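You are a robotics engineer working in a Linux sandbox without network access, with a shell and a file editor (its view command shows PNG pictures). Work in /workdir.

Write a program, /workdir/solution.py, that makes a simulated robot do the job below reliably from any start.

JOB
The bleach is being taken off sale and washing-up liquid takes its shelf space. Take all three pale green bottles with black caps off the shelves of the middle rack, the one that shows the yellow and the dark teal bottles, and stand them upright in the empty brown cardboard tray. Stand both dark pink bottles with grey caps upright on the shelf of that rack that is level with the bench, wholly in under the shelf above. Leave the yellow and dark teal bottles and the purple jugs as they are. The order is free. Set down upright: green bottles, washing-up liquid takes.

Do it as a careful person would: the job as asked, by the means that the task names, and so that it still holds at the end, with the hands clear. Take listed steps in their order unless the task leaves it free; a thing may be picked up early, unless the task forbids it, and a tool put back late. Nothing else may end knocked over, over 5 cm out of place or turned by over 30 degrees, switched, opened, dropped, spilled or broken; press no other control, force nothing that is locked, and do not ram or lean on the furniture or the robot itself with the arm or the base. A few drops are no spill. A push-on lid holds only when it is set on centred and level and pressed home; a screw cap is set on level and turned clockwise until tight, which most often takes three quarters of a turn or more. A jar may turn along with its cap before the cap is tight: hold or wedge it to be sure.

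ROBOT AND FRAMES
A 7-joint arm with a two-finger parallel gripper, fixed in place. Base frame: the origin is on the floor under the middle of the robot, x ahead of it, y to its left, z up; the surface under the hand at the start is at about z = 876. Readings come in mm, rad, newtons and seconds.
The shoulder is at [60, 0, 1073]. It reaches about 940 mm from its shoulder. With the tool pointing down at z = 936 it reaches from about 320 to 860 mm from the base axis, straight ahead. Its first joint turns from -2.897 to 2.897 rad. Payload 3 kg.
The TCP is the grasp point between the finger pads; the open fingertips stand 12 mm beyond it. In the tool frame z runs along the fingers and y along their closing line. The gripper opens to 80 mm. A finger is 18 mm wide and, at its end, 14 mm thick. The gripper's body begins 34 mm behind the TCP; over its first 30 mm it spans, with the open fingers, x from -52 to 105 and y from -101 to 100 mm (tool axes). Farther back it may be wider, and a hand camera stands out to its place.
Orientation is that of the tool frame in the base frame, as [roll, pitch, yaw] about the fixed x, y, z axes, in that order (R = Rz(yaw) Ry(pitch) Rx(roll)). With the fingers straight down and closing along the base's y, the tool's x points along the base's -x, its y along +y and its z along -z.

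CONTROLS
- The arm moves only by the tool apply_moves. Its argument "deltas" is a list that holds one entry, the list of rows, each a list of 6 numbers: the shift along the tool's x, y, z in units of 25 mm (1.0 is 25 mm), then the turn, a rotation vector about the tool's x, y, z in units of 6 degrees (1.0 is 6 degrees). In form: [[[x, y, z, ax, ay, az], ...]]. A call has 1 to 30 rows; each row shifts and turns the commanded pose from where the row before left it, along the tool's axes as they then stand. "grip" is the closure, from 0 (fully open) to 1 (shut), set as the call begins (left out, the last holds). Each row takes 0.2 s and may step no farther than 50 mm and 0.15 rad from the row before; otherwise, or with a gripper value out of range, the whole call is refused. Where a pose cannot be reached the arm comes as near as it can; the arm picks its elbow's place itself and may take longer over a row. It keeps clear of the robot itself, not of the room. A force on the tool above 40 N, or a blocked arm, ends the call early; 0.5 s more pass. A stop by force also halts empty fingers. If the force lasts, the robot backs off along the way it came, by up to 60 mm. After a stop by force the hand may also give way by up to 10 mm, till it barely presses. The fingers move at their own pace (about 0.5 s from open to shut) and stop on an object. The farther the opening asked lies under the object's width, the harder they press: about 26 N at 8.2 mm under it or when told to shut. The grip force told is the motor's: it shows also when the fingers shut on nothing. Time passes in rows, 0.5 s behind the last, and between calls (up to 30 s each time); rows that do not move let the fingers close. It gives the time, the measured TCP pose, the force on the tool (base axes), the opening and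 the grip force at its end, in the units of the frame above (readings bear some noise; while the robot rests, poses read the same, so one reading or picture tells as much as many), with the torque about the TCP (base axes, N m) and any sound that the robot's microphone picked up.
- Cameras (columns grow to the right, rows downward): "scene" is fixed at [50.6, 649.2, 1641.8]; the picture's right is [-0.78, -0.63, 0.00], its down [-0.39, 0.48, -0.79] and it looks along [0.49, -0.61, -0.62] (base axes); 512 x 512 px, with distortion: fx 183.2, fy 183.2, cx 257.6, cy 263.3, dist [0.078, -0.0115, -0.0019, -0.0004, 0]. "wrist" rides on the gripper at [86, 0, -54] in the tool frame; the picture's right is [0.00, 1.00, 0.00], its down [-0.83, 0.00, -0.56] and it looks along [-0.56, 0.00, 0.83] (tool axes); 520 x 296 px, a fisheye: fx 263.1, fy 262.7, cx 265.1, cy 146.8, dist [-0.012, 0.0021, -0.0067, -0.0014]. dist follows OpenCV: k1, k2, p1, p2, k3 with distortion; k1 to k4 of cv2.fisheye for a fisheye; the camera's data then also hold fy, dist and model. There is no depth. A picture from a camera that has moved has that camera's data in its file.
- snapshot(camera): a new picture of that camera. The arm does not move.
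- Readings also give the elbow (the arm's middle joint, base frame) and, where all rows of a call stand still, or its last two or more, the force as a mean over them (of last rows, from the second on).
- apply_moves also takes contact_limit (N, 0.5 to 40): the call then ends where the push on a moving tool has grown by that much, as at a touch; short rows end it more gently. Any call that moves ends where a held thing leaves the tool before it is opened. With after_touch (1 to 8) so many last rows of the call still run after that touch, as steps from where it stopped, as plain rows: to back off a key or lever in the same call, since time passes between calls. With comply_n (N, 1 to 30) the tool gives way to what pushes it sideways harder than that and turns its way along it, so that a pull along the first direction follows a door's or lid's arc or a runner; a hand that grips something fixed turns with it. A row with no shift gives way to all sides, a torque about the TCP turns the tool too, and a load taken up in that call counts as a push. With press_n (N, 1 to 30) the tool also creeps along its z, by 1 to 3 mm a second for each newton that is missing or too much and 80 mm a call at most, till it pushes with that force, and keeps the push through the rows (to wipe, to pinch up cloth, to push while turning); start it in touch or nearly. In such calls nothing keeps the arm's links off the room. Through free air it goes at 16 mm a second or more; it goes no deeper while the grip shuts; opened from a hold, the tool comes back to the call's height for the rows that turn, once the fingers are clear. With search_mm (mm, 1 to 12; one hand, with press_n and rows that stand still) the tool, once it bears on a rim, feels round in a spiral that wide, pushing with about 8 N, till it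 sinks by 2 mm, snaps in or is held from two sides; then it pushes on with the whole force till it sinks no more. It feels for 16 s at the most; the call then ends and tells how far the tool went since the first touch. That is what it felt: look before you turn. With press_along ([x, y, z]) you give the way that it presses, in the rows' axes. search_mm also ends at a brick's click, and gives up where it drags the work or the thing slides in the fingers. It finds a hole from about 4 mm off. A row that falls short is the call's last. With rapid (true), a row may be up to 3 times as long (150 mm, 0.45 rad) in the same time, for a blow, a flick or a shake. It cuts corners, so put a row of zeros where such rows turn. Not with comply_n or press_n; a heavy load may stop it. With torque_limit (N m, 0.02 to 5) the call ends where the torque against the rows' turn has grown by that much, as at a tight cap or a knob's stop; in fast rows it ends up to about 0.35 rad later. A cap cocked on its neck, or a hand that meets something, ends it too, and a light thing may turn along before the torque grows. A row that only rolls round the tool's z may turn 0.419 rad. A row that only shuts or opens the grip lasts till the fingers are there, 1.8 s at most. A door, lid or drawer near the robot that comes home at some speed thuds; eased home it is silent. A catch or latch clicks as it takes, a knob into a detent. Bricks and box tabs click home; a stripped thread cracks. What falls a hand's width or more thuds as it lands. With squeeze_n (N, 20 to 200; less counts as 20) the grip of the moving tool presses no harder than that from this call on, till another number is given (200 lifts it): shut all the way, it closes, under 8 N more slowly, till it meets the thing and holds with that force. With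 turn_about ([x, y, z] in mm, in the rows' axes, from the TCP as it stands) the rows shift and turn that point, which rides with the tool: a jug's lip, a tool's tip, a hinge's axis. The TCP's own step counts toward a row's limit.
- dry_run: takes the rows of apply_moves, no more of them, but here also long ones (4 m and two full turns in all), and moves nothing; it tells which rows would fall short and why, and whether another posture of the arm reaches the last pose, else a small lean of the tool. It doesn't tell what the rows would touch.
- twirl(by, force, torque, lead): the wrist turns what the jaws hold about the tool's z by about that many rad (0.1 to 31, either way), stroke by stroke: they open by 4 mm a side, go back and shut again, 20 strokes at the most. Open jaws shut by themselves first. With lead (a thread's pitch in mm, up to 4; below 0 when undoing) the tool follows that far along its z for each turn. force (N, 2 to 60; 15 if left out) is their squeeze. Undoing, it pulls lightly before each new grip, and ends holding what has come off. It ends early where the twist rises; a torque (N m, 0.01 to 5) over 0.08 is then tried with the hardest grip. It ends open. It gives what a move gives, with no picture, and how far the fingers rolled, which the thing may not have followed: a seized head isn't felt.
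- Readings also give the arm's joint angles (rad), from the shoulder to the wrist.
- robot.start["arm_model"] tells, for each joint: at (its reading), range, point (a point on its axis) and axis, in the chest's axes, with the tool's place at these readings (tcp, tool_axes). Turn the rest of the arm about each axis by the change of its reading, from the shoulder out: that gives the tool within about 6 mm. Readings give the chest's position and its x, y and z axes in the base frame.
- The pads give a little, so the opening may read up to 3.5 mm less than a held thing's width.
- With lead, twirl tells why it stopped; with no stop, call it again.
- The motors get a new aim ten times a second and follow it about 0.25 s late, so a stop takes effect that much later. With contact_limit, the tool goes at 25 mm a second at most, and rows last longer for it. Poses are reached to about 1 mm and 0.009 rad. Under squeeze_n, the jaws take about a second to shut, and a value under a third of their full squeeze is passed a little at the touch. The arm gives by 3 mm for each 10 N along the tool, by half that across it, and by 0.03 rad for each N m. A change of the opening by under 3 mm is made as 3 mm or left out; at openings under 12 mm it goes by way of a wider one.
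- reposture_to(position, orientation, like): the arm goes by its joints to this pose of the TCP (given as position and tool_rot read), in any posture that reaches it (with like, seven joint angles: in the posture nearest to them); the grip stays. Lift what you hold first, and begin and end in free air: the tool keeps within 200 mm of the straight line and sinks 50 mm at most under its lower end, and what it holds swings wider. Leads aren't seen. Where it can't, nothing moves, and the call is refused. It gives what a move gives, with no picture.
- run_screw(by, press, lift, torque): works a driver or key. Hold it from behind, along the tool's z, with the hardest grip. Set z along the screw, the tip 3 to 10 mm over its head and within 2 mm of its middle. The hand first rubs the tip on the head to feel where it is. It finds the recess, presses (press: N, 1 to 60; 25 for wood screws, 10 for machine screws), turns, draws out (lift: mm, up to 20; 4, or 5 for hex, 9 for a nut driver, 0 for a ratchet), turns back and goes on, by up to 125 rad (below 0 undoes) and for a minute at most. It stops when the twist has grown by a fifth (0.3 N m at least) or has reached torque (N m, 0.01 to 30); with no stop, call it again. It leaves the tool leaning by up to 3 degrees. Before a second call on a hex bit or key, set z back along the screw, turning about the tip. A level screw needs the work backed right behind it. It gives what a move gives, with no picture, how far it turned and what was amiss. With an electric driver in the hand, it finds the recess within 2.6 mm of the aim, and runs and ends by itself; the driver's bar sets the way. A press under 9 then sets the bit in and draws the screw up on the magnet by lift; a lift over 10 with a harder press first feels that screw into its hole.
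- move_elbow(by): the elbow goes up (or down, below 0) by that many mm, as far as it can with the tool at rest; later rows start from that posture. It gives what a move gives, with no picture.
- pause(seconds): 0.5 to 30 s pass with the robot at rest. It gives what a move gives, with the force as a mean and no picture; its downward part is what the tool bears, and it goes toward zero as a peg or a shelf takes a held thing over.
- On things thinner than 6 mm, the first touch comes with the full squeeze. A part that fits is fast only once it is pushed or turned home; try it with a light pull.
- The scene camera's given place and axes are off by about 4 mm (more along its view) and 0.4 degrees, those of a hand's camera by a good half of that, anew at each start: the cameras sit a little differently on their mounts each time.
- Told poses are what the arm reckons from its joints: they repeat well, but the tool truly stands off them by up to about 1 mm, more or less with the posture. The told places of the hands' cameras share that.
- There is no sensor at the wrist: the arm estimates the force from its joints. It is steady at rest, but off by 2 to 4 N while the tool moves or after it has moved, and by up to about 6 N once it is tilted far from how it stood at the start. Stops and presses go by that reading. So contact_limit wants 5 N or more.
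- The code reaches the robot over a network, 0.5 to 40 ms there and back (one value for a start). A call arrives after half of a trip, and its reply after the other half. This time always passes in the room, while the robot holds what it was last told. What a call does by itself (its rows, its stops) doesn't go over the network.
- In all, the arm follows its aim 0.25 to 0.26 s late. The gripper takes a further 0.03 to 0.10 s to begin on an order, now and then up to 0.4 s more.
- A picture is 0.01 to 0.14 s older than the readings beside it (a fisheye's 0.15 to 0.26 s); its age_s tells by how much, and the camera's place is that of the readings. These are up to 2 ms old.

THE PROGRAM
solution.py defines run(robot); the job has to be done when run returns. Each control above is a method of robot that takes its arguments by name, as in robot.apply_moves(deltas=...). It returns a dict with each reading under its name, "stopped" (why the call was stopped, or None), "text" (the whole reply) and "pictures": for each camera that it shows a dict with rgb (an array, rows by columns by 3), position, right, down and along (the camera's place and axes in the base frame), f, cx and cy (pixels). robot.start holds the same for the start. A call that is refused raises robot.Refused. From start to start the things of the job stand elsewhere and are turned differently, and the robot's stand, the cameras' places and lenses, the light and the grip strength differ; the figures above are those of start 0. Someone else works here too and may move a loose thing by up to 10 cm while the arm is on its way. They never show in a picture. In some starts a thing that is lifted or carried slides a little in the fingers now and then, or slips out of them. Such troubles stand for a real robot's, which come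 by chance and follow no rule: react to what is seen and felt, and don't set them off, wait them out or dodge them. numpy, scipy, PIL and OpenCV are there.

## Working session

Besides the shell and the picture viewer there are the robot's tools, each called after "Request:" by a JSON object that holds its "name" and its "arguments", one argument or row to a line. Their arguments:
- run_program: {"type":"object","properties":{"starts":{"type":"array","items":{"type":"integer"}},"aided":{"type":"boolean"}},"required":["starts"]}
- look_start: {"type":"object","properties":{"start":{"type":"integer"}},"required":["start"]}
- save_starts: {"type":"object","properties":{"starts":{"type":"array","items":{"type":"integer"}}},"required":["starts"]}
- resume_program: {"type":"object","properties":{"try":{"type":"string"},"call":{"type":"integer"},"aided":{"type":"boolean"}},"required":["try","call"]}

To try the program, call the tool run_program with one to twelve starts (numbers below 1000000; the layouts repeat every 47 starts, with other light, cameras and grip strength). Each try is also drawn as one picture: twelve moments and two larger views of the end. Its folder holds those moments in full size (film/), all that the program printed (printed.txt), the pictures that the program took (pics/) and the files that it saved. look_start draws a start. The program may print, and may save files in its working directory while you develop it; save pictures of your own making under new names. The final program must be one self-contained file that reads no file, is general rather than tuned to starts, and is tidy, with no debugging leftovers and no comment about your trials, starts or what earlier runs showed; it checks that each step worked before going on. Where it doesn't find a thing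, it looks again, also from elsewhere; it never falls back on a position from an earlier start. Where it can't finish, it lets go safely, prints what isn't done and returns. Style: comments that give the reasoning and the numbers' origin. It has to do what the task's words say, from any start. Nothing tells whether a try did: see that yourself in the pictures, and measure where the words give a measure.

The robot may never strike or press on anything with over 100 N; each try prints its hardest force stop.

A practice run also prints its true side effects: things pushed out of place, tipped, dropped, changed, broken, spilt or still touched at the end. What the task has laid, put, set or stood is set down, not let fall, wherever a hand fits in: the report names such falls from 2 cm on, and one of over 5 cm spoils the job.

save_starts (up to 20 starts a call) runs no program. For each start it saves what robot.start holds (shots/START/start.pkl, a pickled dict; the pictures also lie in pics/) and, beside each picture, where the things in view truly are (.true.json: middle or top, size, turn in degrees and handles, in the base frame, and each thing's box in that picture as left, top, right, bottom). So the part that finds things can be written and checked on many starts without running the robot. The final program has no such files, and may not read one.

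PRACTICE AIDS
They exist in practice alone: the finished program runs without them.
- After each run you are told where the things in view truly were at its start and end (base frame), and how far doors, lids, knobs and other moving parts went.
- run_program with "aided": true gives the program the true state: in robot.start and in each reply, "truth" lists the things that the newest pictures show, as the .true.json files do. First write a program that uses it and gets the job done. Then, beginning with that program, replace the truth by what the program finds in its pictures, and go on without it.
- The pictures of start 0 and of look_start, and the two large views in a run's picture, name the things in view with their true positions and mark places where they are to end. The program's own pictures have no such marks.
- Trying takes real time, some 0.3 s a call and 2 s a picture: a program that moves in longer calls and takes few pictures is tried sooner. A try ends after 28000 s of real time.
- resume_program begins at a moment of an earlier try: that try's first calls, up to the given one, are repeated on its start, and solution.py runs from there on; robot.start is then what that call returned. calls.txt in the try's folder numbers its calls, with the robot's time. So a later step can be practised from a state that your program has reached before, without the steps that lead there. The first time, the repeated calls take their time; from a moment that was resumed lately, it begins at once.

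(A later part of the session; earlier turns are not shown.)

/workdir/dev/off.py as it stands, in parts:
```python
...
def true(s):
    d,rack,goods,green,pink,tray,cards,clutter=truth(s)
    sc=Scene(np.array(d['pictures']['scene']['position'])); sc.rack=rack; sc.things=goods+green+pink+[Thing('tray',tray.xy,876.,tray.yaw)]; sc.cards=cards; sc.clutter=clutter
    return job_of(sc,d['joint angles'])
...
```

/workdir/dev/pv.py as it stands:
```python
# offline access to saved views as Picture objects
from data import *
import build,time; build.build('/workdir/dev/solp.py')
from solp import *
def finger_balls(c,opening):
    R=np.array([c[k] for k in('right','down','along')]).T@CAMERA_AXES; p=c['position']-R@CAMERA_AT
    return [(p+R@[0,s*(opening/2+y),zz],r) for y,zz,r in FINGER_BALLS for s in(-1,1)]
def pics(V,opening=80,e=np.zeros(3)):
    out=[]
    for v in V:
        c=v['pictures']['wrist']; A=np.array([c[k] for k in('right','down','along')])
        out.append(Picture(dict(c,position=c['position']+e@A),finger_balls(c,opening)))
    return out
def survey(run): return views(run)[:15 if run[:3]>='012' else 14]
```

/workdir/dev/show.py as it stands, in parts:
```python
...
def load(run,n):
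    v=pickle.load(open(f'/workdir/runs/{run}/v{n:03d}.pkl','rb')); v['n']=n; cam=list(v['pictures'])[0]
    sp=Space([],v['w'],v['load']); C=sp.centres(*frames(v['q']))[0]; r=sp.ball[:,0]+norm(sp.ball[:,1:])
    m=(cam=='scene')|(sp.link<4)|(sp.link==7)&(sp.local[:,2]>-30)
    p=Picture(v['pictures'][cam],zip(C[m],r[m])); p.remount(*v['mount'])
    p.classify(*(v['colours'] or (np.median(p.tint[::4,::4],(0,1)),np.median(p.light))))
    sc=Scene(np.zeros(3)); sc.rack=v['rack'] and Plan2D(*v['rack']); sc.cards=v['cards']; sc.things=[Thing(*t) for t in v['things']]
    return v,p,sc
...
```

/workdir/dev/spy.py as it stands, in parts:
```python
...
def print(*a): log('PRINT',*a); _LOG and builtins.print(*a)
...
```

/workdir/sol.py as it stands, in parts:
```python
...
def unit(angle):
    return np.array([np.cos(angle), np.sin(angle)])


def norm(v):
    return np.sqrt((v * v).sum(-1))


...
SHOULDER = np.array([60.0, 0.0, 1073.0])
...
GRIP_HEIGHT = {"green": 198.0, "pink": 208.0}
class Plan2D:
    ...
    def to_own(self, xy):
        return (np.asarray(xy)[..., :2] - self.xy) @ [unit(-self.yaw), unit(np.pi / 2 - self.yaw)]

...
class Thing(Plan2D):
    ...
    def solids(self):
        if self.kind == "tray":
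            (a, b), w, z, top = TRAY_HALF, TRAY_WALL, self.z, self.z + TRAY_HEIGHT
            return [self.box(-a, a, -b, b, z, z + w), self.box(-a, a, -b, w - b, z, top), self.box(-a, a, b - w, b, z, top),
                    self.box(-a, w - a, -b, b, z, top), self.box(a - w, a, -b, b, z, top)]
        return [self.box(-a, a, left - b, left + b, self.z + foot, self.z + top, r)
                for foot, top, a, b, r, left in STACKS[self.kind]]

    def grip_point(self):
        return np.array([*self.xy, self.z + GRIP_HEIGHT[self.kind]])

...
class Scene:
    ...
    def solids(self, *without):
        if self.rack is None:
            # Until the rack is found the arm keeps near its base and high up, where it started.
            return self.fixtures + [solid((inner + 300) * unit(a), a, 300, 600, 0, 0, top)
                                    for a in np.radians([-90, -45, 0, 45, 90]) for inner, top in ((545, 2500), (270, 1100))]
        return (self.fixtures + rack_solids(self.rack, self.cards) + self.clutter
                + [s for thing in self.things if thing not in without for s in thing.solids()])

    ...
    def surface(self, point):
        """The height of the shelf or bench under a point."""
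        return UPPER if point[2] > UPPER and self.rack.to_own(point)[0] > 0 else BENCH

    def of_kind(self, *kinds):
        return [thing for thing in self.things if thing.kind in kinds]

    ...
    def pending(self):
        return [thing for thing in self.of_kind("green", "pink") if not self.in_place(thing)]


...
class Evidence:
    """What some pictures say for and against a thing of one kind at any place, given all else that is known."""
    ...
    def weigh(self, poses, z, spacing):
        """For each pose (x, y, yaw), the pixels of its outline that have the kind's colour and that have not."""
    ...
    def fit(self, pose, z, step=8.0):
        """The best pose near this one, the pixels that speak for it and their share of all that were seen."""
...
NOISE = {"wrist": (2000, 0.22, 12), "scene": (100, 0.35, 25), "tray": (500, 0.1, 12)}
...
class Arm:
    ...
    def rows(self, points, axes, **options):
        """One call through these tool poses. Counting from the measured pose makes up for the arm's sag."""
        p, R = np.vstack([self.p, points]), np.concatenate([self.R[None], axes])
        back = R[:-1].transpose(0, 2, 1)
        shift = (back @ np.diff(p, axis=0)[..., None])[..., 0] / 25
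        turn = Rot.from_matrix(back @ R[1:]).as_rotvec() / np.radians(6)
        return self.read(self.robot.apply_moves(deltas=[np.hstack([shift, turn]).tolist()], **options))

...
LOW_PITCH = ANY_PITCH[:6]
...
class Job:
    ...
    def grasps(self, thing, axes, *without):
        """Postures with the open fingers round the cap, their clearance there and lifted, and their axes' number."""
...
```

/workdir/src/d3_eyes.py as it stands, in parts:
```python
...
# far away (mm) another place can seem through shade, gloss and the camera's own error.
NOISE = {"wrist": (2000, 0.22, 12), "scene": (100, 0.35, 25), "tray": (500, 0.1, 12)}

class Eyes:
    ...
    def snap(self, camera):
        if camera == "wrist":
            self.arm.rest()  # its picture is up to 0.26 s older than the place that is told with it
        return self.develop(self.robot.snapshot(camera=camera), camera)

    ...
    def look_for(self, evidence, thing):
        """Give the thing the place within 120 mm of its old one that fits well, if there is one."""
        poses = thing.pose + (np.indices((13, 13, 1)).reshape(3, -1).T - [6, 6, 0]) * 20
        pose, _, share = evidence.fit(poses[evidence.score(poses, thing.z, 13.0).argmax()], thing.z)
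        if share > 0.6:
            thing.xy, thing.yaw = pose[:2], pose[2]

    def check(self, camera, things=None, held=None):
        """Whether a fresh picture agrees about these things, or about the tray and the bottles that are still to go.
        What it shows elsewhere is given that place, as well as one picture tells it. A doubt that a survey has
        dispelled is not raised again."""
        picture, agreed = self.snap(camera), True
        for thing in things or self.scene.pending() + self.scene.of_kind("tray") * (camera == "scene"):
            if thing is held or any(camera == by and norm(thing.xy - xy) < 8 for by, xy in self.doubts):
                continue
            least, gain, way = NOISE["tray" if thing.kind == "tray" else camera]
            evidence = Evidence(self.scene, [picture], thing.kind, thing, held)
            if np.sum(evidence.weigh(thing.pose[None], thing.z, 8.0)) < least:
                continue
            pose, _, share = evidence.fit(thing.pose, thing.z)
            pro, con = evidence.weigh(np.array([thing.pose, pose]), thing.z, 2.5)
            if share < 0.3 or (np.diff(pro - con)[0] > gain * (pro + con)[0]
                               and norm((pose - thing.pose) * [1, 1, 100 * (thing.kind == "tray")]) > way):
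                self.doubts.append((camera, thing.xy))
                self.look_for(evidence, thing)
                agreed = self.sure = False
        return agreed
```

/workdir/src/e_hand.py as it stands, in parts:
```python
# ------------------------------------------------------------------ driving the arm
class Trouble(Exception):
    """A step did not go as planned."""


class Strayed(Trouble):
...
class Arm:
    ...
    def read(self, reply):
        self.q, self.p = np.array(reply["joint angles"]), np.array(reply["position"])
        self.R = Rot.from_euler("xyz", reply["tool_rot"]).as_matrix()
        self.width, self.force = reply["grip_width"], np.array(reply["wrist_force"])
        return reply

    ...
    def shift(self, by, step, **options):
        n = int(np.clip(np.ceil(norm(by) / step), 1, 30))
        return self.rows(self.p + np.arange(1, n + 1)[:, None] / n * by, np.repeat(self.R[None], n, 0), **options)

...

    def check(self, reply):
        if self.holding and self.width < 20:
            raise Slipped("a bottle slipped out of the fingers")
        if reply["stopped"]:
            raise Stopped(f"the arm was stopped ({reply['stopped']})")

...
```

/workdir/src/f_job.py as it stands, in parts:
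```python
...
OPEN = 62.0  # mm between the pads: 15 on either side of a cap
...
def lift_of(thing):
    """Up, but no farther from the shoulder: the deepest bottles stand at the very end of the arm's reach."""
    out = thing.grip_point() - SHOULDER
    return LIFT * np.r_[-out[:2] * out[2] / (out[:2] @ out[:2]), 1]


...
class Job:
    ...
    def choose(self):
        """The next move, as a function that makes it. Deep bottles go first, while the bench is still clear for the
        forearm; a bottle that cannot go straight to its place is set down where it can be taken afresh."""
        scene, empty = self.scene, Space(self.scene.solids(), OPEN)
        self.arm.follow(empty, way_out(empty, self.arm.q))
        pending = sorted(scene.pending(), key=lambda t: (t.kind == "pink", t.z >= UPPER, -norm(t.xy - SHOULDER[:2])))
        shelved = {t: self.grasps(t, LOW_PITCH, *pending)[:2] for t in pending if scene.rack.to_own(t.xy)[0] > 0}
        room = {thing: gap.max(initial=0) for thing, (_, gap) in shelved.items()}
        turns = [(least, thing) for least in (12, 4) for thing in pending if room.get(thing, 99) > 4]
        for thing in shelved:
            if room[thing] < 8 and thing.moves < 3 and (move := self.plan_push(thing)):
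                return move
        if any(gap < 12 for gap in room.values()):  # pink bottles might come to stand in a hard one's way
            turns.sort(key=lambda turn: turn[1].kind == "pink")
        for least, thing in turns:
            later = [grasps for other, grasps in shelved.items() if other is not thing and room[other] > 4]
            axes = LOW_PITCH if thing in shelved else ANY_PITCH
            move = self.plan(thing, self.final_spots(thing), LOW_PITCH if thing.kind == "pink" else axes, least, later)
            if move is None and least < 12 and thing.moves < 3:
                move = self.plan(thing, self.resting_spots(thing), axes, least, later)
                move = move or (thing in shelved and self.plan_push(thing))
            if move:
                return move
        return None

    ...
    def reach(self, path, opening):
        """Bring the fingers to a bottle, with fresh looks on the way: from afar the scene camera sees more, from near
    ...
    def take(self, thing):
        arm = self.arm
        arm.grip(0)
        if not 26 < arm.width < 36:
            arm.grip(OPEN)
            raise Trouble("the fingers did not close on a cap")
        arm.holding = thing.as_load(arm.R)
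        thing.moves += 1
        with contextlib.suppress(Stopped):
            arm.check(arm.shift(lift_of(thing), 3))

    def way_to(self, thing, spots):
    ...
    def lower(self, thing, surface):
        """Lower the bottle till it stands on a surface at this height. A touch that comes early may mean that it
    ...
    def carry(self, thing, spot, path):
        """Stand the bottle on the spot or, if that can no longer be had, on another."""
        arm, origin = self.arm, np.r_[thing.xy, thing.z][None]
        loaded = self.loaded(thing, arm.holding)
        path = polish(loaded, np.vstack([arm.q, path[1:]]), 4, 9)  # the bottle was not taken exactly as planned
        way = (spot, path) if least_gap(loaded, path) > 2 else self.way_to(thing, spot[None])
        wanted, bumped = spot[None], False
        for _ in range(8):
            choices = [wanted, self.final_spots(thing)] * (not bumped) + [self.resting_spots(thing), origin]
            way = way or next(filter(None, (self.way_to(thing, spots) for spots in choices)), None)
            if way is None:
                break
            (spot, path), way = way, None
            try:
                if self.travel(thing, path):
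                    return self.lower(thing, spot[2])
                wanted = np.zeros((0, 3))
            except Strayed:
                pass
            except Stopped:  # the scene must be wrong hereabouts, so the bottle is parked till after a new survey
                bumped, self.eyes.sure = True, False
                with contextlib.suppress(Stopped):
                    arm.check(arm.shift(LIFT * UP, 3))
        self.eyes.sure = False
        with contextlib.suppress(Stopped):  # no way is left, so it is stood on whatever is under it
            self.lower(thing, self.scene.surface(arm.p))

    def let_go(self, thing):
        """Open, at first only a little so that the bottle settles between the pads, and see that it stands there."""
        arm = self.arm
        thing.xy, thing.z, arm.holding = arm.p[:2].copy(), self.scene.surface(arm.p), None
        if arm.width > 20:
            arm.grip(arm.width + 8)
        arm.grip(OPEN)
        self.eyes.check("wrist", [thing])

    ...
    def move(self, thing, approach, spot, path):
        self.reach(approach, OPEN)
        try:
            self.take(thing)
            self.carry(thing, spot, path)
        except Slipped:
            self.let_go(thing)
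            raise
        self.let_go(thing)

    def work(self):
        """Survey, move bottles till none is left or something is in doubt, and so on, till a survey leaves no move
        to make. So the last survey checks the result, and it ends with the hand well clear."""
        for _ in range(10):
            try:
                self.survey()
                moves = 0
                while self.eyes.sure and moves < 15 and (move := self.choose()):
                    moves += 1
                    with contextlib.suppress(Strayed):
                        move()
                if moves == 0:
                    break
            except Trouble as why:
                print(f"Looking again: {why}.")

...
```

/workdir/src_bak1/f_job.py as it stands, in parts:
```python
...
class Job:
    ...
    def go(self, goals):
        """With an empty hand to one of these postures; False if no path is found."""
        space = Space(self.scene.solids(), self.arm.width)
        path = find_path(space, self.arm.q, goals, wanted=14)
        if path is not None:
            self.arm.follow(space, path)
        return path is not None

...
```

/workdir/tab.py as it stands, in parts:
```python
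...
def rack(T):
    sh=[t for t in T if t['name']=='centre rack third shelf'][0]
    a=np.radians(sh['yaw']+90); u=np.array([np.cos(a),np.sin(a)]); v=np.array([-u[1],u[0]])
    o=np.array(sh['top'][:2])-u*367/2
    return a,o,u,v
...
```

```bash
cd /workdir && ls runs/025_start59 | grep -v '^v' ; cat runs/025_start59/printed.txt; ls runs/025_start59/film; cat dev/moved.py; cat dev/build.py
```

```text
calls.txt
film
film.png
log.txt
pics
printed.txt
solution.py
trace.txt
Looking again: a bottle slipped out of the fingers.
Not done: a green bottle is not in its place.
00_0s.png
01_48s.png
02_127s.png
03_202s.png
04_269s.png
05_350s.png
06_439s.png
07_474s.png
08_546s.png
09_590s.png
10_728s.png
11_796s.png
# things that stand somewhere new, other than where the hand let go of them
from show import *
import glob,os,re
np.set_printoptions(suppress=True,precision=0,linewidth=200)
for r in sum([sorted(glob.glob('/workdir/runs/'+a)) for a in sys.argv[1:]],[]):
    fs=sorted(glob.glob(r+'/v*.pkl')); seen={}; out=[]; tcps=[]
    for f in fs:
        v=pickle.load(open(f,'rb'))
        if 'q' not in v or not v.get('truth'): continue
        p=tool_pose(v['q'])[0]; tcps.append(p); new={}
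        for t in v['truth']:
            if 'cap' in t['name']: continue
            c=np.array(t.get('centre') or t['top']); old=seen.setdefault(t['name'],[])
            if old and 4<min(norm(o-c) for o in old)<104 and not (v['w']<40 and norm(c[:2]-p[:2])<60) and t['name'] not in ('price card',):
                o=min(old,key=lambda o:norm(o-c))
                if not any(norm(o-np.array(x.get('centre') or x['top']))<2 for x in v['truth']) and (t['name'] not in('bleach bottle','washing-up liquid bottle') or any(norm(o-k)<2 for k in first.get(t['name'],[]))):
                    out.append(f"{f[-7:-4]} {t['name']} {o}->{c} tcp {p}")
            if not any(norm(o-c)<2 for o in old): new.setdefault(t['name'],[]).append(c)
        for k in new: seen[k]+=new[k]
        if len(tcps)<=15: first={k:list(x) for k,x in seen.items()}
    print(os.path.basename(r),len(fs),*out,sep='\n   ' if out else ' ')
import glob,sys
def build(out='/workdir/sol.py',spy=False):
    fs=sorted(glob.glob('/workdir/src/*.py'))
    if spy: fs+=['/workdir/dev/spy.py']
    open(out,'w').write('\n\n'.join(open(f).read() for f in fs))
if __name__=='__main__':
    build(sys.argv[1] if len(sys.argv)>1 else '/workdir/sol.py', 'spy' in sys.argv)
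```

```bash
cd /workdir/dev; export OMP_NUM_THREADS=1; cat > t40.py <<'E'
from off import *
for a in sys.argv[1:]:
    j=true(int(a)); sc=j.scene; pend=sc.pending()
    print(a,'shoulder',sc.rack.to_own(SHOULDER).round(),'yaw',round(np.degrees(sc.rack.yaw)),[(t.kind,sc.rack.to_own(t.xy).round().tolist(),t.z,'d',round(norm(t.grip_point()-SHOULDER)),'room',round(float(j.grasps(t,LOW_PITCH,*pend)[1].max(initial=0)),1)) for t in pend if t.kind=='green'],flush=True)
E
python3 t40.py 17 23 24 25 26 27 28 29 30 31 32 33 34 35 36; ls ../shots | tr '\n' ' '; cat ../tab.py
```

```text
17 shoulder [-658.  -15.] yaw 0 [('green', [180.0, -179.0], 876.0, 'd', 854, 'room', 0.0), ('green', [182.0, 183.0], 876.0, 'd', 863, 'room', 0.0), ('green', [111.0, -221.0], 1250.0, 'd', 880, 'room', 33.0)]
23 shoulder [-508. -215.] yaw 0 [('green', [319.0, -310.0], 876.0, 'd', 832, 'room', 21.7), ('green', [190.0, 138.0], 876.0, 'd', 782, 'room', 15.7), ('green', [112.0, -56.0], 1250.0, 'd', 742, 'room', 40.0)]
24 shoulder [-525. -272.] yaw -45 [('green', [146.0, -385.0], 876.0, 'd', 680, 'room', 24.0), ('green', [306.0, -50.0], 876.0, 'd', 861, 'room', 33.0), ('green', [131.0, -21.0], 1250.0, 'd', 797, 'room', 40.0)]
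25 shoulder [-625. -107.] yaw 45 [('green', [135.0, -330.0], 876.0, 'd', 792, 'room', 27.4), ('green', [143.0, -11.0], 876.0, 'd', 774, 'room', 34.7), ('green', [158.0, -33.0], 1250.0, 'd', 871, 'room', 35.7)]
26 shoulder [-625. -107.] yaw 45 [('green', [96.0, -320.0], 876.0, 'd', 751, 'room', 30.3), ('green', [53.0, -25.0], 876.0, 'd', 683, 'room', 40.0), ('green', [164.0, -163.0], 1250.0, 'd', 875, 'room', 38.8)]
27 shoulder [-675.  -57.] yaw 45 [('green', [303.0, -412.0], 876.0, 'd', 1040, 'room', 0.0), ('green', [148.0, 23.0], 876.0, 'd', 827, 'room', 31.2), ('green', [170.0, -27.0], 1250.0, 'd', 925, 'room', 33.1)]
28 shoulder [-625.  -57.] yaw 45 [('green', [328.0, -427.0], 876.0, 'd', 1023, 'room', 0.0), ('green', [235.0, 88.0], 876.0, 'd', 872, 'room', 35.6), ('green', [117.0, -186.0], 1250.0, 'd', 841, 'room', 40.0)]
29 shoulder [-657.   36.] yaw 0 [('green', [57.0, -456.0], 876.0, 'd', 867, 'room', 10.4), ('green', [126.0, 81.0], 876.0, 'd', 784, 'room', 40.0), ('green', [113.0, -85.0], 1250.0, 'd', 865, 'room', 40.0)]
30 shoulder [-525. -172.] yaw -45 [('green', [238.0, -469.0], 876.0, 'd', 819, 'room', 21.7), ('green', [190.0, -214.0], 876.0, 'd', 716, 'room', 0.0), ('green', [173.0, -136.0], 1250.0, 'd', 794, 'room', 40.0)]
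31 shoulder [-525. -172.] yaw -45 [('green', [143.0, -434.0], 876.0, 'd', 718, 'room', 26.3), ('green', [239.0, 48.0], 876.0, 'd', 795, 'room', 35.1), ('green', [42.0, -64.0], 1250.0, 'd', 688, 'room', 40.0)]
32 shoulder [-508. -215.] yaw 0 [('green', [134.0, -432.0], 876.0, 'd', 678, 'room', 30.3), ('green', [123.0, 46.0], 876.0, 'd', 683, 'room', 34.9), ('green', [195.0, -28.0], 1250.0, 'd', 818, 'room', 32.9)]
33 shoulder [-626.  -57.] yaw 45 [('green', [214.0, -417.0], 876.0, 'd', 913, 'room', 29.3), ('green', [279.0, 30.0], 876.0, 'd', 909, 'room', 28.6), ('green', [126.0, -109.0], 1250.0, 'd', 842, 'room', 40.0)]
34 shoulder [-525. -172.] yaw -45 [('green', [233.0, -364.0], 876.0, 'd', 782, 'room', 16.8), ('green', [171.0, -42.0], 876.0, 'd', 708, 'room', 29.6), ('green', [134.0, -132.0], 1250.0, 'd', 759, 'room', 40.0)]
35 shoulder [-508. -214.] yaw 0 [('green', [250.0, -365.0], 876.0, 'd', 773, 'room', 12.3), ('green', [230.0, -77.0], 876.0, 'd', 751, 'room', 17.9), ('green', [180.0, -90.0], 1250.0, 'd', 793, 'room', 35.1)]
36 shoulder [-576. -222.] yaw -45 [('green', [298.0, -279.0], 876.0, 'd', 876, 'room', 31.2), ('green', [202.0, -161.0], 876.0, 'd', 780, 'room', 0.0), ('green', [183.0, -8.0], 1250.0, 'd', 872, 'room', 25.2)]
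0 1 10 11 12 13 14 15 16 17 18 19 2 20 21 23 24 25 26 27 28 29 3 30 31 32 33 34 35 36 4 5 6 7 8 9 import json,pickle,os,glob
import numpy as np
def load(s):
    d=pickle.load(open(f'/workdir/shots/{s}/start.pkl','rb'))
    T={}
    for c in('scene','wrist'):
        for t in json.load(open(f'/workdir/shots/{s}/pics/000_{c}.true.json'))['things']:
            k=(t['name'],tuple(t.get('centre',t.get('top',[0,0,0]))))
            T.setdefault(k,t)
    return d,list(T.values())
def starts():
    return [s for s in sorted(int(x) for x in os.listdir('shots')) if os.path.exists(f'/workdir/shots/{s}/start.pkl')]
def rack(T):
    sh=[t for t in T if t['name']=='centre rack third shelf'][0]
    a=np.radians(sh['yaw']+90); u=np.array([np.cos(a),np.sin(a)]); v=np.array([-u[1],u[0]])
    o=np.array(sh['top'][:2])-u*367/2
    return a,o,u,v
if __name__=='__main__':
  for s in starts():
    d,T=load(s)
    a,o,u,v=rack(T)
    f=lambda p:'(%4d,%4d)'%((np.array(p[:2])-o)@u,(np.array(p[:2])-o)@v)
    g=sorted([t for t in T if t['name']=='bleach bottle'],key=lambda t:(t['centre'][2],(np.array(t['centre'][:2])-o)@v))
    p=[t for t in T if t['name']=='washing-up liquid bottle']
    tr=[t for t in T if t['name']=='tray'][0]
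    print('%2d a%3d rob'%(s,np.degrees(a)),f([0,0]),'cam',f(d['pictures']['scene']['position']),'G',' '.join(f(t['centre']) for t in g),'P',' '.join(f(t['centre']) for t in p),'T',f(tr['top']),'%4d'%((tr['yaw']-np.degrees(a))%180),[t['centre'][2] for t in g]==[976,976,1350],tr['size']==[292,192])
    for t in T:
        if 'size' not in t: print(t)
```

```bash
cd /workdir/dev; cat t31b.py; cat show.py; cat again.py; cat fake.py | head -30
```

```text
import numpy as np
np.set_printoptions(suppress=True,precision=2,linewidth=200)
r=np.vstack([np.load('/tmp/thr0.npy'),np.load('/tmp/thr1.npy')])
for k,(g,w) in enumerate([(.18,12),(.35,25),(.1,12)]):
    a=r[(r[:,0]==k)&(r[:,1]==0)]; b=r[(r[:,0]==k)&(r[:,1]>0)]
    print(k,len(a),'min share',np.sort(a[:,2])[:4],'found',((b[:,2]<.3)|(b[:,3]>g)&(b[:,4]>w)).mean())
    a=a[a[:,4]>w]; print(a[np.argsort(-a[:,3])[:5]])
# python3 dev/show.py run:n,n,...  -> pictures with the believed outlines and the class map
from pv import *
def load(run,n):
    v=pickle.load(open(f'/workdir/runs/{run}/v{n:03d}.pkl','rb')); v['n']=n; cam=list(v['pictures'])[0]
    sp=Space([],v['w'],v['load']); C=sp.centres(*frames(v['q']))[0]; r=sp.ball[:,0]+norm(sp.ball[:,1:])
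    m=(cam=='scene')|(sp.link<4)|(sp.link==7)&(sp.local[:,2]>-30)
    p=Picture(v['pictures'][cam],zip(C[m],r[m])); p.remount(*v['mount'])
    p.classify(*(v['colours'] or (np.median(p.tint[::4,::4],(0,1)),np.median(p.light))))
    sc=Scene(np.zeros(3)); sc.rack=v['rack'] and Plan2D(*v['rack']); sc.cards=v['cards']; sc.things=[Thing(*t) for t in v['things']]
    return v,p,sc
def draw(v,p,sc,kinds=('green','pink','tray')):
    im=(255*(p.lens['rgb']/255)**.6).astype(np.uint8); H,W=im.shape[:2]
    sh=np.uint8(np.dstack([p.shares['pink']+.6*p.shares['tray'],p.shares['green']+.4*p.shares['tray'],.3*(1-p.full_size(p.open))]).clip(0,1)*200)
    for th in sc.of_kind(*kinds):
        m,a_,w=skin(th.kind,1.0); x,y=p.pixels(np.c_[th.to_base(m[:,:2]),m[:,2]+th.z][None]); M=np.zeros((H,W),np.uint8); x=(x[0]+.5).astype(int); y=(y[0]+.5).astype(int); ok=(x>=0)&(x<W)&(y>=0)&(y<H); M[y[ok],x[ok]]=1
        M=cv2.morphologyEx(M,cv2.MORPH_CLOSE,np.ones((7,7))); b=M>cv2.erode(M,np.ones((3,3))); im[b]=sh[b]=[255,255,0]
    if H<300: return [im[::-1,::-1,::-1].copy(),sh[::-1,::-1,::-1].copy()]
    return [np.pad(x[130:426,:,::-1],((0,0),(4,4),(0,0))) for x in(im,sh)]
if __name__=='__main__':
    ims=[]
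    for a in sys.argv[1:]:
        run,idx=a.split(':')
        for n in map(int,idx.split(',')): ims+=draw(*load(run,n))
    mont(ims,'/workdir/pics/t.png',4,.78,1)
# redo any survey of a run offline: python3 again.py 'glob' [which]
from show import *
import glob,os
NAMES={'bleach bottle':'green','washing-up liquid bottle':'pink','tray':'tray'}
class A: holding=None
def surveys(run):
    out=[[]]
    for f in sorted(glob.glob(f'/workdir/runs/{run}/v*.pkl')):
        v=pickle.load(open(f,'rb')); v['n']=int(f[-7:-4])
        if v['tag']=='look' and 'wrist' in v['pictures']: out[-1].append(v)
        elif v['tag']=='look': out[-1].append(v); out.append([])
    return [g for g in out if g]
def redo(G,stock=True,most=15):
    last=G[-1]; V=[v for v in G if 'wrist' in v['pictures']][:most]
    arm=A(); arm.q,arm.width=V[0]['q'],V[0]['w']; rob=A(); rob.start=V[0]; sc=Scene(np.zeros(3)); e=Eyes(rob,arm,sc); e.pictures=[]
    e.mounts['wrist']=V[-1]['mount'].copy(); sc.rack=Plan2D(*last['rack'])
    for v in V:
        arm.q,arm.width=v['q'],v['w']; p=e.develop(v,'wrist'); p.n=v['n']; e.pictures.append(p)
    T={}
    for v in G:
        for t in v['truth']:
            if t['name'] in NAMES: c=t.get('centre') or t['top']; T[(NAMES[t['name']],round(c[0]),round(c[1]),1250 if c[2]>1250 else 876)]=t
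    if stock: e.take_stock(OUTLINES)
    return e,sc,T
if __name__=='__main__':
  for r in sorted(glob.glob('/workdir/runs/'+sys.argv[1])):
    run=os.path.basename(r); S=surveys(run)
    for k in ([int(x) for x in sys.argv[2].split(',')] if len(sys.argv)>2 else range(len(S))):
        t0=time.time(); e,sc,T=redo(S[k])
        print(run,k,'cpu %.0f'%(time.time()-t0),*[f"{x.kind[0]} {min([norm(np.array(k[1:3])-x.xy) for k in T if k[0]==x.kind and k[3]==x.z],default=-1):.1f}" for x in sorted(sc.of_kind(*WANTED),key=lambda t:t.kind)],'goods',len(sc.things)-len(sc.of_kind(*WANTED)),sc.missing(),flush=True)
# kinematic stand-in for the robot, to try the logic offline
from truthworld import *
import time,traceback,sol,faulthandler,signal; faulthandler.register(signal.SIGTERM,chain=True)
class Fake:
    class Refused(Exception): pass
    def __init__(s,n):
        s.d,s.rack,s.goods,s.green,s.pink,s.tray,s.cards,s.clutter=truth(n)
        s.q=np.array(s.d['joint angles']); s.w=80.; s.held=None; s.t=0; s.calls=0; s.worst=99; s.swings=0
        s.start=s.reply(); s.start['pictures']={}
        s.start['pictures']=s.d['pictures']
    def truth(s):
        o=s.rack.to_base([7.5+183.5,0])
        T=[dict(name='centre rack third shelf',top=[*o,876],yaw=np.degrees(s.rack.yaw)-90),dict(name='tray',top=[*s.tray.xy,880],yaw=np.degrees(s.tray.yaw))]
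        return T+[dict(name='bleach bottle' if t.kind=='green' else 'washing-up liquid bottle',centre=[*t.xy,t.z+100],tilt=0,foot_top_z=[t.z,0]) for t in s.green+s.pink]
    def reply(s):
        p,R=tool_pose(s.q)
        return {'joint angles':s.q.tolist(),'position':p.round(1).tolist(),'tool_rot':Rot.from_matrix(R).as_euler('xyz').tolist(),'grip_width':s.w,'wrist_force':[0,0,-5.5 if s.held else 0],'stopped':None,'truth':s.truth(),'clock':round(s.t,1),'text':''}
    def snapshot(s,camera): return s.reply()
    def pause(s,seconds): return s.reply()
    def audit(s,Q):
        S=rack_solids(s.rack,s.cards)+tray_solids(s.tray)+s.clutter+[x for t in s.goods+s.green+s.pink if t is not s.held for x in t.solids()]
        g=Space(S,s.w).gap(np.array(Q)).min()
        if g<3:
            sp=Space(S,s.w); n,b,k,d=sp.near(sp.centres(*frames(np.array(Q))),10); i=d.argmin() if len(d) else None
            print('   CLOSE',g.round(1),i is not None and (sp.link[b[i]],sp.local[b[i]],s.rack.to_own(sp.solids[k[i]][:2]).round(),sp.solids[k[i]][4:].round(),d[i].round(1)))
        s.worst=min(s.worst,g)
    def reposture_to(s,position,orientation,like):
        s.q=solve_ik(np.array(position),Rot.from_euler('xyz',orientation).as_matrix(),np.array(like),spare=0)[0][0]; s.t+=1; s.swings+=1; s.audit([s.q]); return s.reply()
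    def apply_moves(s,deltas,grip=None,contact_limit=None,**k):
        p,R=tool_pose(s.q); s.calls+=1; stopped=None
```

```bash
cd /workdir/dev; export OMP_NUM_THREADS=1; cat t31.py; cat > t41.py <<'E'
# would the check raise false alarms on the other goods?
from show import *
import glob,os
rng=np.random.default_rng(int(sys.argv[1])); part=int(sys.argv[1]); rows=[]; t00=time.time()
runs=sorted(glob.glob('/workdir/runs/02[256]_*'))[part::2]
fs=[(os.path.basename(r),int(f[-7:-4])) for r in runs for f in sorted(glob.glob(r+'/v*.pkl'))]
for i in rng.permutation(len(fs)):
    if time.time()-t00>500: break
    run,n=fs[i]
    if pickle.load(open(f'/workdir/runs/{run}/v{n:03d}.pkl','rb'))['tag']!='check': continue
    v,p,sc=load(run,n); cam=list(v['pictures'])[0]
    for th in sc.of_kind('purple','yellow','teal'):
        ev=Evidence(sc,[p],th.kind,th)
        for moved in (0,1):
            pose0=th.pose+np.r_[unit(rng.uniform(0,7))*rng.uniform(40,100),0]*moved
            px=np.sum(ev.weigh(pose0[None],th.z,8.0))
            if px<NOISE[cam][0]: break
            pose,_,share=ev.fit(pose0,th.z)
            pro,con=ev.weigh(np.array([pose0,pose]),th.z,2.5)
            rows.append((run,n,cam,th.kind,*sc.rack.to_own(th.xy).round(),th.z,moved,px,share,np.diff(pro-con)[0]/(pro+con)[0],norm((pose-pose0)[:2])))
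pickle.dump(rows,open(f'/tmp/goods{part}.pkl','wb'))
E
python3 t41.py 0 & sleep 5; python3 t41.py 1; wait; cat > t41b.py <<'E'
import pickle,numpy as np
R=sum([pickle.load(open(f'/tmp/goods{k}.pkl','rb')) for k in (0,1)],[])
for cam,g,w in(('wrist',.22,12),('scene',.35,25)):
    a=[r for r in R if r[2]==cam and not r[7]]; b=[r for r in R if r[2]==cam and r[7]]
    al=lambda r:r[9]<.3 or r[10]>g and r[11]>w
    print(cam,len(a),'pics',len({r[:2] for r in a}),'false',sum(map(al,a)),'found',np.mean(list(map(al,b))))
    for r in [r for r in a if al(r)][:25]: print('  ',*[round(float(x),2) if isinstance(x,(float,np.floating)) else x for x in r])
E
python3 t41b.py
```

```text
# check thresholds with the fine comparison
from show import *
import glob,os,warnings; warnings.simplefilter('ignore')
np.set_printoptions(suppress=True,precision=2,linewidth=200)
rg=np.random.default_rng(0); rows=[]
for r in sorted(glob.glob('/workdir/runs/022*'))[int(sys.argv[1])::2]:
    run=os.path.basename(r)
    for f in sorted(glob.glob(r+'/v*.pkl')):
        v=pickle.load(open(f,'rb'))
        if v['tag'] not in('check','tray') or (run[-2:]=='71' and v['t']>600) or (run[-2:]=='67' and v['t']>176): continue
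        v,p,sc=load(run,int(f[-7:-4])); cam=list(v['pictures'])[0]; tcp=tool_pose(v['q'])[0]
        held=None
        if v['load']:
            # the held thing is the one whose place is empty in truth
            c=[t for t in sc.pending() if not any(norm(np.array(x['centre'][:2])-t.xy)<15 and abs(x['foot_top_z'][0]-t.z)<3 for x in v['truth'] if 'centre' in x and 'foot_top_z' in x)]
        else: c=[]
        for th in sc.pending()+sc.of_kind('tray')*(cam=='scene'):
            if th in c or (v['w']==0): continue
            key='tray' if th.kind=='tray' else cam
            ev=Evidence(sc,[p],th.kind,th,*c)
            for off in (0,30):
                old=th.pose+np.r_[off*unit(rg.uniform(0,7)),0]
                (pro,),(con,)=ev.weigh(old[None],th.z,8.0)
                if pro+con<NOISE[key][0]: continue
                pose,px,sh=ev.fit(old,th.z)
                a,b=ev.weigh(np.array([old,pose]),th.z,2.5)
                rows.append((list(NOISE).index(key),off,sh,np.diff(a-b)[0]/(a+b)[0],norm((pose-old)*[1,1,100*(th.kind=='tray')]),norm(th.xy-tcp[:2]),int(run[-2:]),v['n'],(a+b)[0]))
np.save(f'/tmp/thr{sys.argv[1]}.npy',np.array(rows))
wrist 486 pics 263 false 17 found 0.8346883468834688
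   026_start30 22 wrist purple 77.0 -166.0 876.0 0 2248.29 0.0 0.7 63.81
   026_start30 77 wrist purple 274.0 -358.0 1250.0 0 2838.75 0.75 0.32 30.53
   026_start30 25 wrist purple 77.0 -166.0 876.0 0 4033.81 0.0 0.82 61.61
   026_start66 47 wrist purple 79.0 -168.0 876.0 0 2885.77 0.9 0.4 16.49
   026_start66 48 wrist purple 79.0 -168.0 876.0 0 4524.28 0.88 0.24 19.42
   026_start66 62 wrist purple 79.0 -168.0 876.0 0 11751.87 0.83 0.64 52.81
   022_start55 38 wrist purple 77.0 -169.0 876.0 0 5192.71 0.0 1.0 53.37
   022_start55 36 wrist purple 77.0 -169.0 876.0 0 20823.92 0.46 0.46 46.17
   026_start66 61 wrist purple 79.0 -168.0 876.0 0 7179.87 0.0 0.95 111.72
   026_start30 76 wrist purple 274.0 -358.0 1250.0 0 3822.07 0.8 0.33 37.64
   026_start36 76 wrist purple 78.0 -166.0 876.0 0 4064.56 0.0 0.95 70.33
   025_start68 79 wrist purple 277.0 -146.0 1250.0 0 12251.42 0.72 0.24 69.38
   026_start36 75 wrist purple 78.0 -166.0 876.0 0 7824.56 0.89 0.35 31.62
   022_start59 22 wrist purple 79.0 -168.0 876.0 0 4754.73 0.9 0.32 38.47
   026_start36 77 wrist purple 78.0 -166.0 876.0 0 6107.52 0.0 0.9 99.13
   022_start66 26 wrist purple 77.0 -169.0 876.0 0 3820.14 0.84 0.32 19.0
   022_start66 25 wrist purple 77.0 -169.0 876.0 0 2718.85 0.91 0.41 13.93
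scene 4356 pics 413 false 98 found 0.7854346123727486
   022_start61 47 scene purple 269.0 -353.0 1250.0 0 153.48 0.76 0.53 44.05
   022_start67 17 scene purple 267.0 -351.0 1250.0 0 130.89 0.0 0.88 82.76
   022_start61 64 scene purple 269.0 -353.0 1250.0 0 154.14 0.76 0.54 40.45
   022_start67 106 scene purple 264.0 -350.0 1250.0 0 117.45 0.0 0.95 89.44
   026_start66 69 scene purple 303.0 -392.0 1250.0 0 452.86 0.75 0.54 58.41
   026_start66 39 scene purple 303.0 -392.0 1250.0 0 435.59 0.75 0.6 62.23
   022_start55 75 scene purple 267.0 -353.0 1250.0 0 190.07 0.32 0.39 65.8
   022_start61 94 scene purple 274.0 -358.0 1250.0 0 175.18 0.7 0.5 41.04
   022_start55 47 scene purple 267.0 -353.0 1250.0 0 187.53 0.31 0.35 88.41
   022_start61 17 scene purple 269.0 -353.0 1250.0 0 152.24 0.8 0.72 73.38
   026_start66 86 scene purple 303.0 -392.0 1250.0 0 461.23 0.8 0.54 79.91
   022_start61 62 scene purple 269.0 -353.0 1250.0 0 152.82 0.78 0.55 48.01
   026_start66 95 scene purple 303.0 -392.0 1250.0 0 460.24 0.79 0.53 85.15
   022_start65 76 scene purple 276.0 -145.0 1250.0 0 300.71 0.33 0.87 140.06
   022_start55 50 scene purple 274.0 -145.0 1250.0 0 144.74 0.0 1.0 120.21
   026_start66 82 scene purple 303.0 -392.0 1250.0 0 458.72 0.8 0.54 80.75
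   022_start61 81 scene purple 274.0 -358.0 1250.0 0 158.75 0.67 0.68 54.59
   026_start66 54 scene purple 303.0 -392.0 1250.0 0 457.48 0.74 0.53 56.59
   022_start65 18 scene purple 259.0 -350.0 1250.0 0 314.22 0.3 0.04 17.69
   022_start65 18 scene purple 276.0 -146.0 1250.0 0 220.15 0.28 0.29 68.59
   022_start61 95 scene purple 274.0 -358.0 1250.0 0 170.06 0.71 0.55 44.6
   022_start61 50 scene purple 269.0 -353.0 1250.0 0 153.63 0.49 0.71 52.63
   022_start55 46 scene purple 267.0 -353.0 1250.0 0 192.31 0.32 0.35 62.8
   022_start61 98 scene purple 274.0 -358.0 1250.0 0 167.99 0.7 0.57 42.2
   022_start55 64 scene purple 267.0 -353.0 1250.0 0 187.7 0.27 0.36 91.68
```

```bash
cd /workdir/dev; cat > t41b.py <<'E'
import pickle,numpy as np
R=sum([pickle.load(open(f'/tmp/goods{k}.pkl','rb')) for k in (0,1)],[])
for cam,g,w in(('wrist',.22,12),('scene',.35,25)):
  for kind in('purple','yellow','teal'):
    a=[r for r in R if r[2]==cam and not r[7] and r[3]==kind]; b=[r for r in R if r[2]==cam and r[7] and r[3]==kind]
    al=lambda r:r[9]<.3 or r[10]>g and r[11]>w
    print(cam,kind,len(a),'false',sum(map(al,a)),'found',np.mean(list(map(al,b))))
    if kind!='purple':
      for r in [r for r in a if al(r)][:12]: print('  ',*[round(float(x),2) if isinstance(x,(float,np.floating)) else x for x in r])
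E
python3 t41b.py; export OMP_NUM_THREADS=1; python3 show.py 026_start30:22,25 026_start66:61,62 022_start55:38,36
```

```text
wrist purple 204 false 17 found 0.8322981366459627
wrist yellow 173 false 0 found 0.9084507042253521
wrist teal 109 false 0 found 0.6818181818181818
scene purple 1525 false 95 found 0.7908127208480565
scene yellow 1258 false 0 found 0.8997429305912596
scene teal 1573 false 3 found 0.6725380304243395
   022_start65 87 scene teal 56.0 242.0 1250.0 0 203.46 0.89 0.37 46.14
   022_start64 51 scene teal 52.0 236.0 1250.0 0 128.15 0.13 0.05 5.66
   022_start59 48 scene teal 53.0 234.0 1250.0 0 123.08 0.75 0.37 35.38
```

View /workdir/pics/t.png

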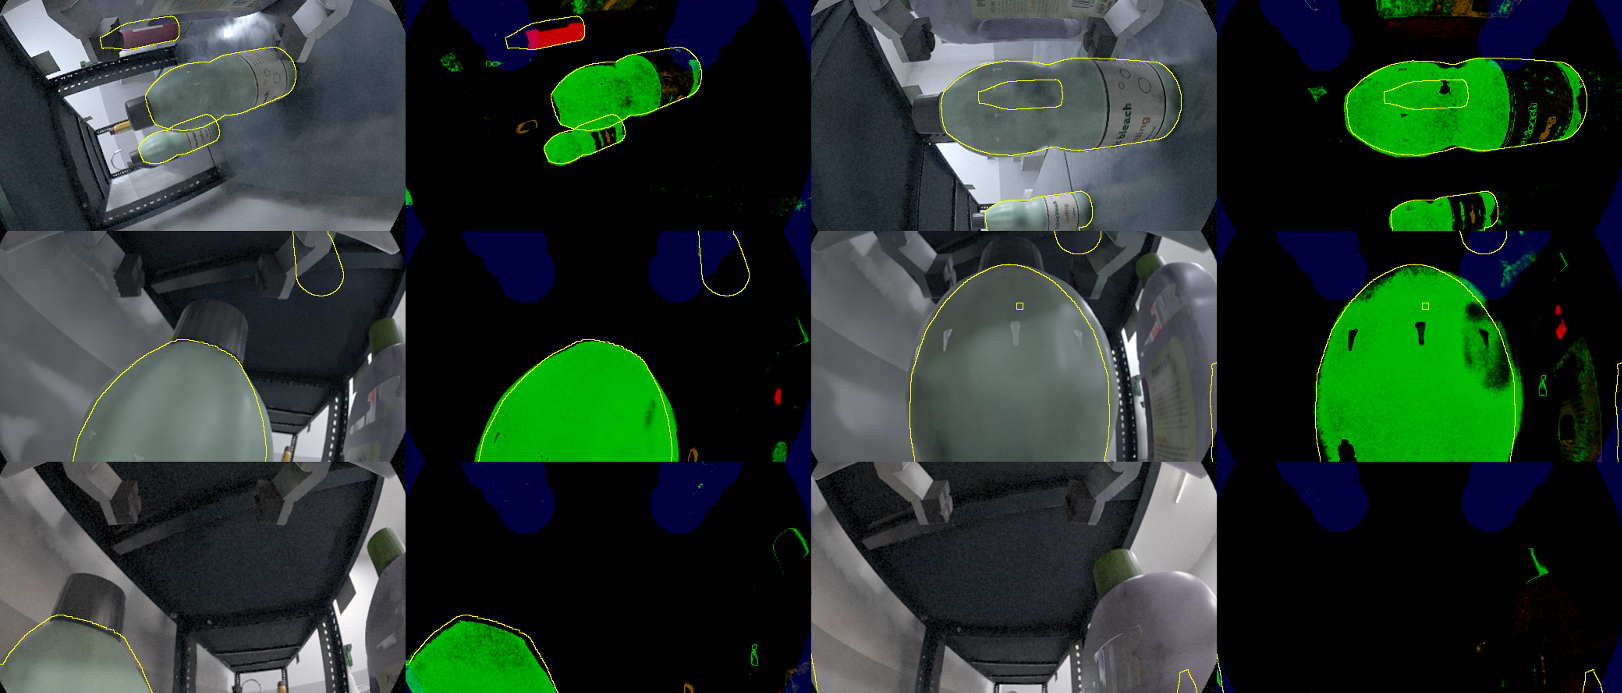

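```bash
cd /workdir/dev; cat > t41c.py <<'E'
import pickle,numpy as np
R=sum([pickle.load(open(f'/tmp/goods{k}.pkl','rb')) for k in (0,1)],[])
R=[r for r in R if r[2]=='scene' and r[4]<150]
for least in (100,200,300):
  for key in sorted({(r[3],r[6],round(r[5]/130)) for r in R}):
    S=[r for r in R if (r[3],r[6],round(r[5]/130))==key and r[8]>least]
    a=[r for r in S if not r[7]]; b=[r for r in S if r[7]]
    al=lambda r:r[9]<.3 or r[10]>.35 and r[11]>25
    if a: print(least,key,len(a),'false',sum(map(al,a)),'found %.2f'%np.mean(list(map(al,b))),[(r[0],r[1],round(r[8]),round(float(r[9]),2),round(float(r[10]),2)) for r in a if al(r)][:4])
E
python3 t41c.py
```

```text
100 ('purple', 876.0, -1) 353 false 1 found 0.91 [('025_start68', 126, 201, 0.0, 0.57)]
100 ('purple', 1250.0, -3) 402 false 1 found 0.78 [('022_start70', 35, 152, 0.75, 0.49)]
100 ('teal', 876.0, 1) 303 false 0 found 0.90 []
100 ('teal', 1250.0, 2) 374 false 3 found 0.68 [('022_start65', 87, 203, 0.89, 0.37), ('022_start64', 51, 128, 0.13, 0.05), ('022_start59', 48, 123, 0.75, 0.37)]
100 ('teal', 1250.0, 3) 370 false 0 found 0.63 []
100 ('yellow', 876.0, 3) 338 false 0 found 0.96 []
100 ('yellow', 1250.0, 1) 402 false 0 found 0.91 []
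200 ('purple', 876.0, -1) 316 false 1 found 0.91 [('025_start68', 126, 201, 0.0, 0.57)]
200 ('purple', 1250.0, -3) 387 false 0 found 0.77 []
200 ('teal', 876.0, 1) 250 false 0 found 0.90 []
200 ('teal', 1250.0, 2) 320 false 1 found 0.66 [('022_start65', 87, 203, 0.89, 0.37)]
200 ('teal', 1250.0, 3) 294 false 0 found 0.63 []
200 ('yellow', 876.0, 3) 297 false 0 found 0.96 []
200 ('yellow', 1250.0, 1) 387 false 0 found 0.91 []
300 ('purple', 876.0, -1) 279 false 0 found 0.89 []
300 ('purple', 1250.0, -3) 365 false 0 found 0.75 []
300 ('teal', 876.0, 1) 129 false 0 found 0.75 []
300 ('teal', 1250.0, 2) 276 false 0 found 0.59 []
300 ('teal', 1250.0, 3) 278 false 0 found 0.54 []
300 ('yellow', 876.0, 3) 275 false 0 found 0.98 []
300 ('yellow', 1250.0, 1) 366 false 0 found 0.91 []
```

```bash
cd /workdir && python3 - <<'E'
import re
def sub(p,old,new):
    s=open(p).read(); assert s.count(old)==1,(p,old,s.count(old)); open(p,'w').write(s.replace(old,new))
f='src/f_job.py'
sub(f,"if room[thing] < 8 and thing.moves < 3 and (move","if room[thing] < 8 and (move")
sub(f,'''        thing.moves += 1
        with contextlib.suppress(Stopped):
            arm.check(arm.shift(lift_of(thing), 3))
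''','''        thing.moves += 1
''')
sub(f,'''        arm, origin = self.arm, np.r_[thing.xy, thing.z][None]
        loaded =''','''        arm, origin = self.arm, np.r_[thing.xy, thing.z][None]
        with contextlib.suppress(Stopped):
            arm.check(arm.shift(lift_of(thing), 3))
        loaded =''')
sub(f,'''        self.eyes.sure = False
        with contextlib.suppress(Stopped):  # no way is left, so it is stood on whatever is under it
            self.lower(thing, self.scene.surface(arm.p))
''','''        raise Trouble("no way was left for the bottle in the hand")
''')
sub(f,'''        self.reach(approach, OPEN)
        try:
            self.take(thing)
            self.carry(thing, spot, path)
        except Slipped:
            self.let_go(thing)
            raise
        self.let_go(thing)
''','''        """However the carry ends, a bottle still in the hand is stood on what is under it before the fingers open."""
        self.reach(approach, OPEN)
        self.take(thing)
        try:
            self.carry(thing, spot, path)
        except Exception:
            if self.arm.width > EMPTY:
                with contextlib.suppress(Trouble):
                    self.lower(thing, self.scene.surface(self.arm.p))
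            raise
        finally:
            self.let_go(thing)
''')
sub(f,"if arm.width > 20:","if arm.width > EMPTY:")
sub(f,'''            except Trouble as why:
                print(f"Looking again: {why}.")''','''            except Exception as why:  # whatever went wrong, the hand is empty by now and a fresh survey is the way on
                print(f"Looking again: {why}.")''')
e='src/e_hand.py'
sub(e,"if self.holding and self.width < 20:","if self.holding and self.width < EMPTY:")
sub(e,'''driving the arm
class''','''driving the arm
EMPTY = 20.0  # fingers that shut below this hold nothing: the caps read 29 mm or so, the necks little less


class''')
d='src/d3_eyes.py'
sub(d,'''NOISE = {"wrist": (2000, 0.22, 12), "scene": (100, 0.35, 25), "tray": (500, 0.1, 12)}''',
'''# They are for a bottle in either camera, and for the tray and the other goods in the scene camera.
NOISE = {"wrist": (2000, 0.22, 12), "scene": (100, 0.35, 25), "tray": (500, 0.1, 12), "goods": (250, 0.35, 25)}''')
sub(d,'''        if share > 0.6:
            thing.xy''','''        if share > 0.6:
            if thing.kind != "tray":  # one picture can err, so the old place is kept out of till the next survey
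                self.scene.clutter += thing.solids()
            thing.xy''')
s=open(d).read()
old=s[s.index("    def check(self"):s.index("            evidence = Evidence(self.scene, [picture], thing.kind, thing, held)")]
sub(d,old,'''    def watched(self, camera):
        """The bottles that are still to go. The scene camera also has a clear view of the tray and of the front row
        of goods, which the arm passes closely."""
        scene = self.scene
        return scene.pending() + [thing for thing in scene.things if camera == "scene"
                                  and thing.kind not in GRIP_HEIGHT and scene.rack.to_own(thing.xy)[0] < 150]

    def check(self, camera, things=None, held=None):
        """Whether a fresh picture agrees about these things, or about all that the camera watches. What it shows
        elsewhere is given that place, as well as one picture tells it. A doubt that a survey has dispelled is not
        raised again."""
        picture, agreed = self.snap(camera), True
        for thing in things or self.watched(camera):
            if thing is held or any(camera == by and norm(thing.xy - xy) < 8 for by, xy in self.doubts):
                continue
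            least, gain, way = NOISE[camera] if thing.kind in GRIP_HEIGHT else NOISE.get(thing.kind, NOISE["goods"])
''')
E
awk 'length>120{print FILENAME":"FNR": "length": "$0}' src/*.py
```

```text
src/b_world.py:180: 124:             return [self.box(-a, a, -b, b, z, z + w), self.box(-a, a, -b, w - b, z, top), self.box(-a, a, b - w, b, z, top),
src/b_world.py:221: 124:                                     for a in np.radians([-90, -45, 0, 45, 90]) for inner, top in ((545, 2500), (270, 1100))]
src/d2_things.py:6: 142:                (80, 35, 35, 0, 1), (90, 35, 35, 0, 1), (100, 33, 33, 0, 1), (110, 30, 30, 0, 1), (122, 32.5, 32.5, 0, 1), (140, 34, 34, 0, 1),
src/d2_things.py:11: 126:     "purple": ([(0, 26, 55, 0, 1), (8, 29, 58.5, 0, 1), (22, 29, 58.5, 0, 1), (28, 29, 58.5, 0, 0.2), (162, 29, 58.5, 0, 0.2),
src/d2_things.py:15: 131:     "teal": ([(0, 23, 44, 0, 1), (10, 25, 47, 0, 0.4), (115, 25, 47, 0, 0.4), (135, 24, 37, 9, 0.4), (164, 18, 19, 21, 0.4)], 3.5),
src/d2_things.py:51: 126:             self.layers.append((picture, np.dstack([share * picture.full_size(~taken), 1 - share, picture.full_size(depth)])))
src/d2_things.py:77: 121:             pose = np.r_[climb(lambda xy: self.score(np.c_[xy, 0 * xy[:, 0]], z, fine), pose[:2], [step, step], 5)[0], 0]
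src/d2_things.py:101: 126:                     norm(other.xy - pose[:2]) > 45 or other.z != z or "tray" in (kind, other.kind) for other in scene.things):
src/d2_things.py:154: 135:     u, v, z = np.meshgrid(np.arange(BENCH_FRONT + 20, -5, 10), np.arange(-600, 601, 10), BENCH + np.arange(14, 320, 10), indexing="ij")
src/d2_things.py:171: 128:         clutter.append(rack.box(u[part].min() - 5, u[part].max() + 5, v[part].min() - 5, v[part].max() + 5, BENCH, BENCH + top))
src/e_hand.py:74: 122:             if miss[0] > 1.0 or np.abs(q[0] - planned).max() > 0.6 or (spare[0] < np.minimum(spare[1] - 0.04, 0.1)).any():
src/f_job.py:165: 123:         ends, room, pair = postures_at(hand, spots[places] + (GRIP_HEIGHT[thing.kind] + HOVER) * UP, axes[kinds], tries=40)
src/f_job.py:199: 121:             approach = find_path(Space(self.scene.solids(), OPEN), self.arm.q, moved_tool(carry[:1], -lift_of(thing))[0])
```

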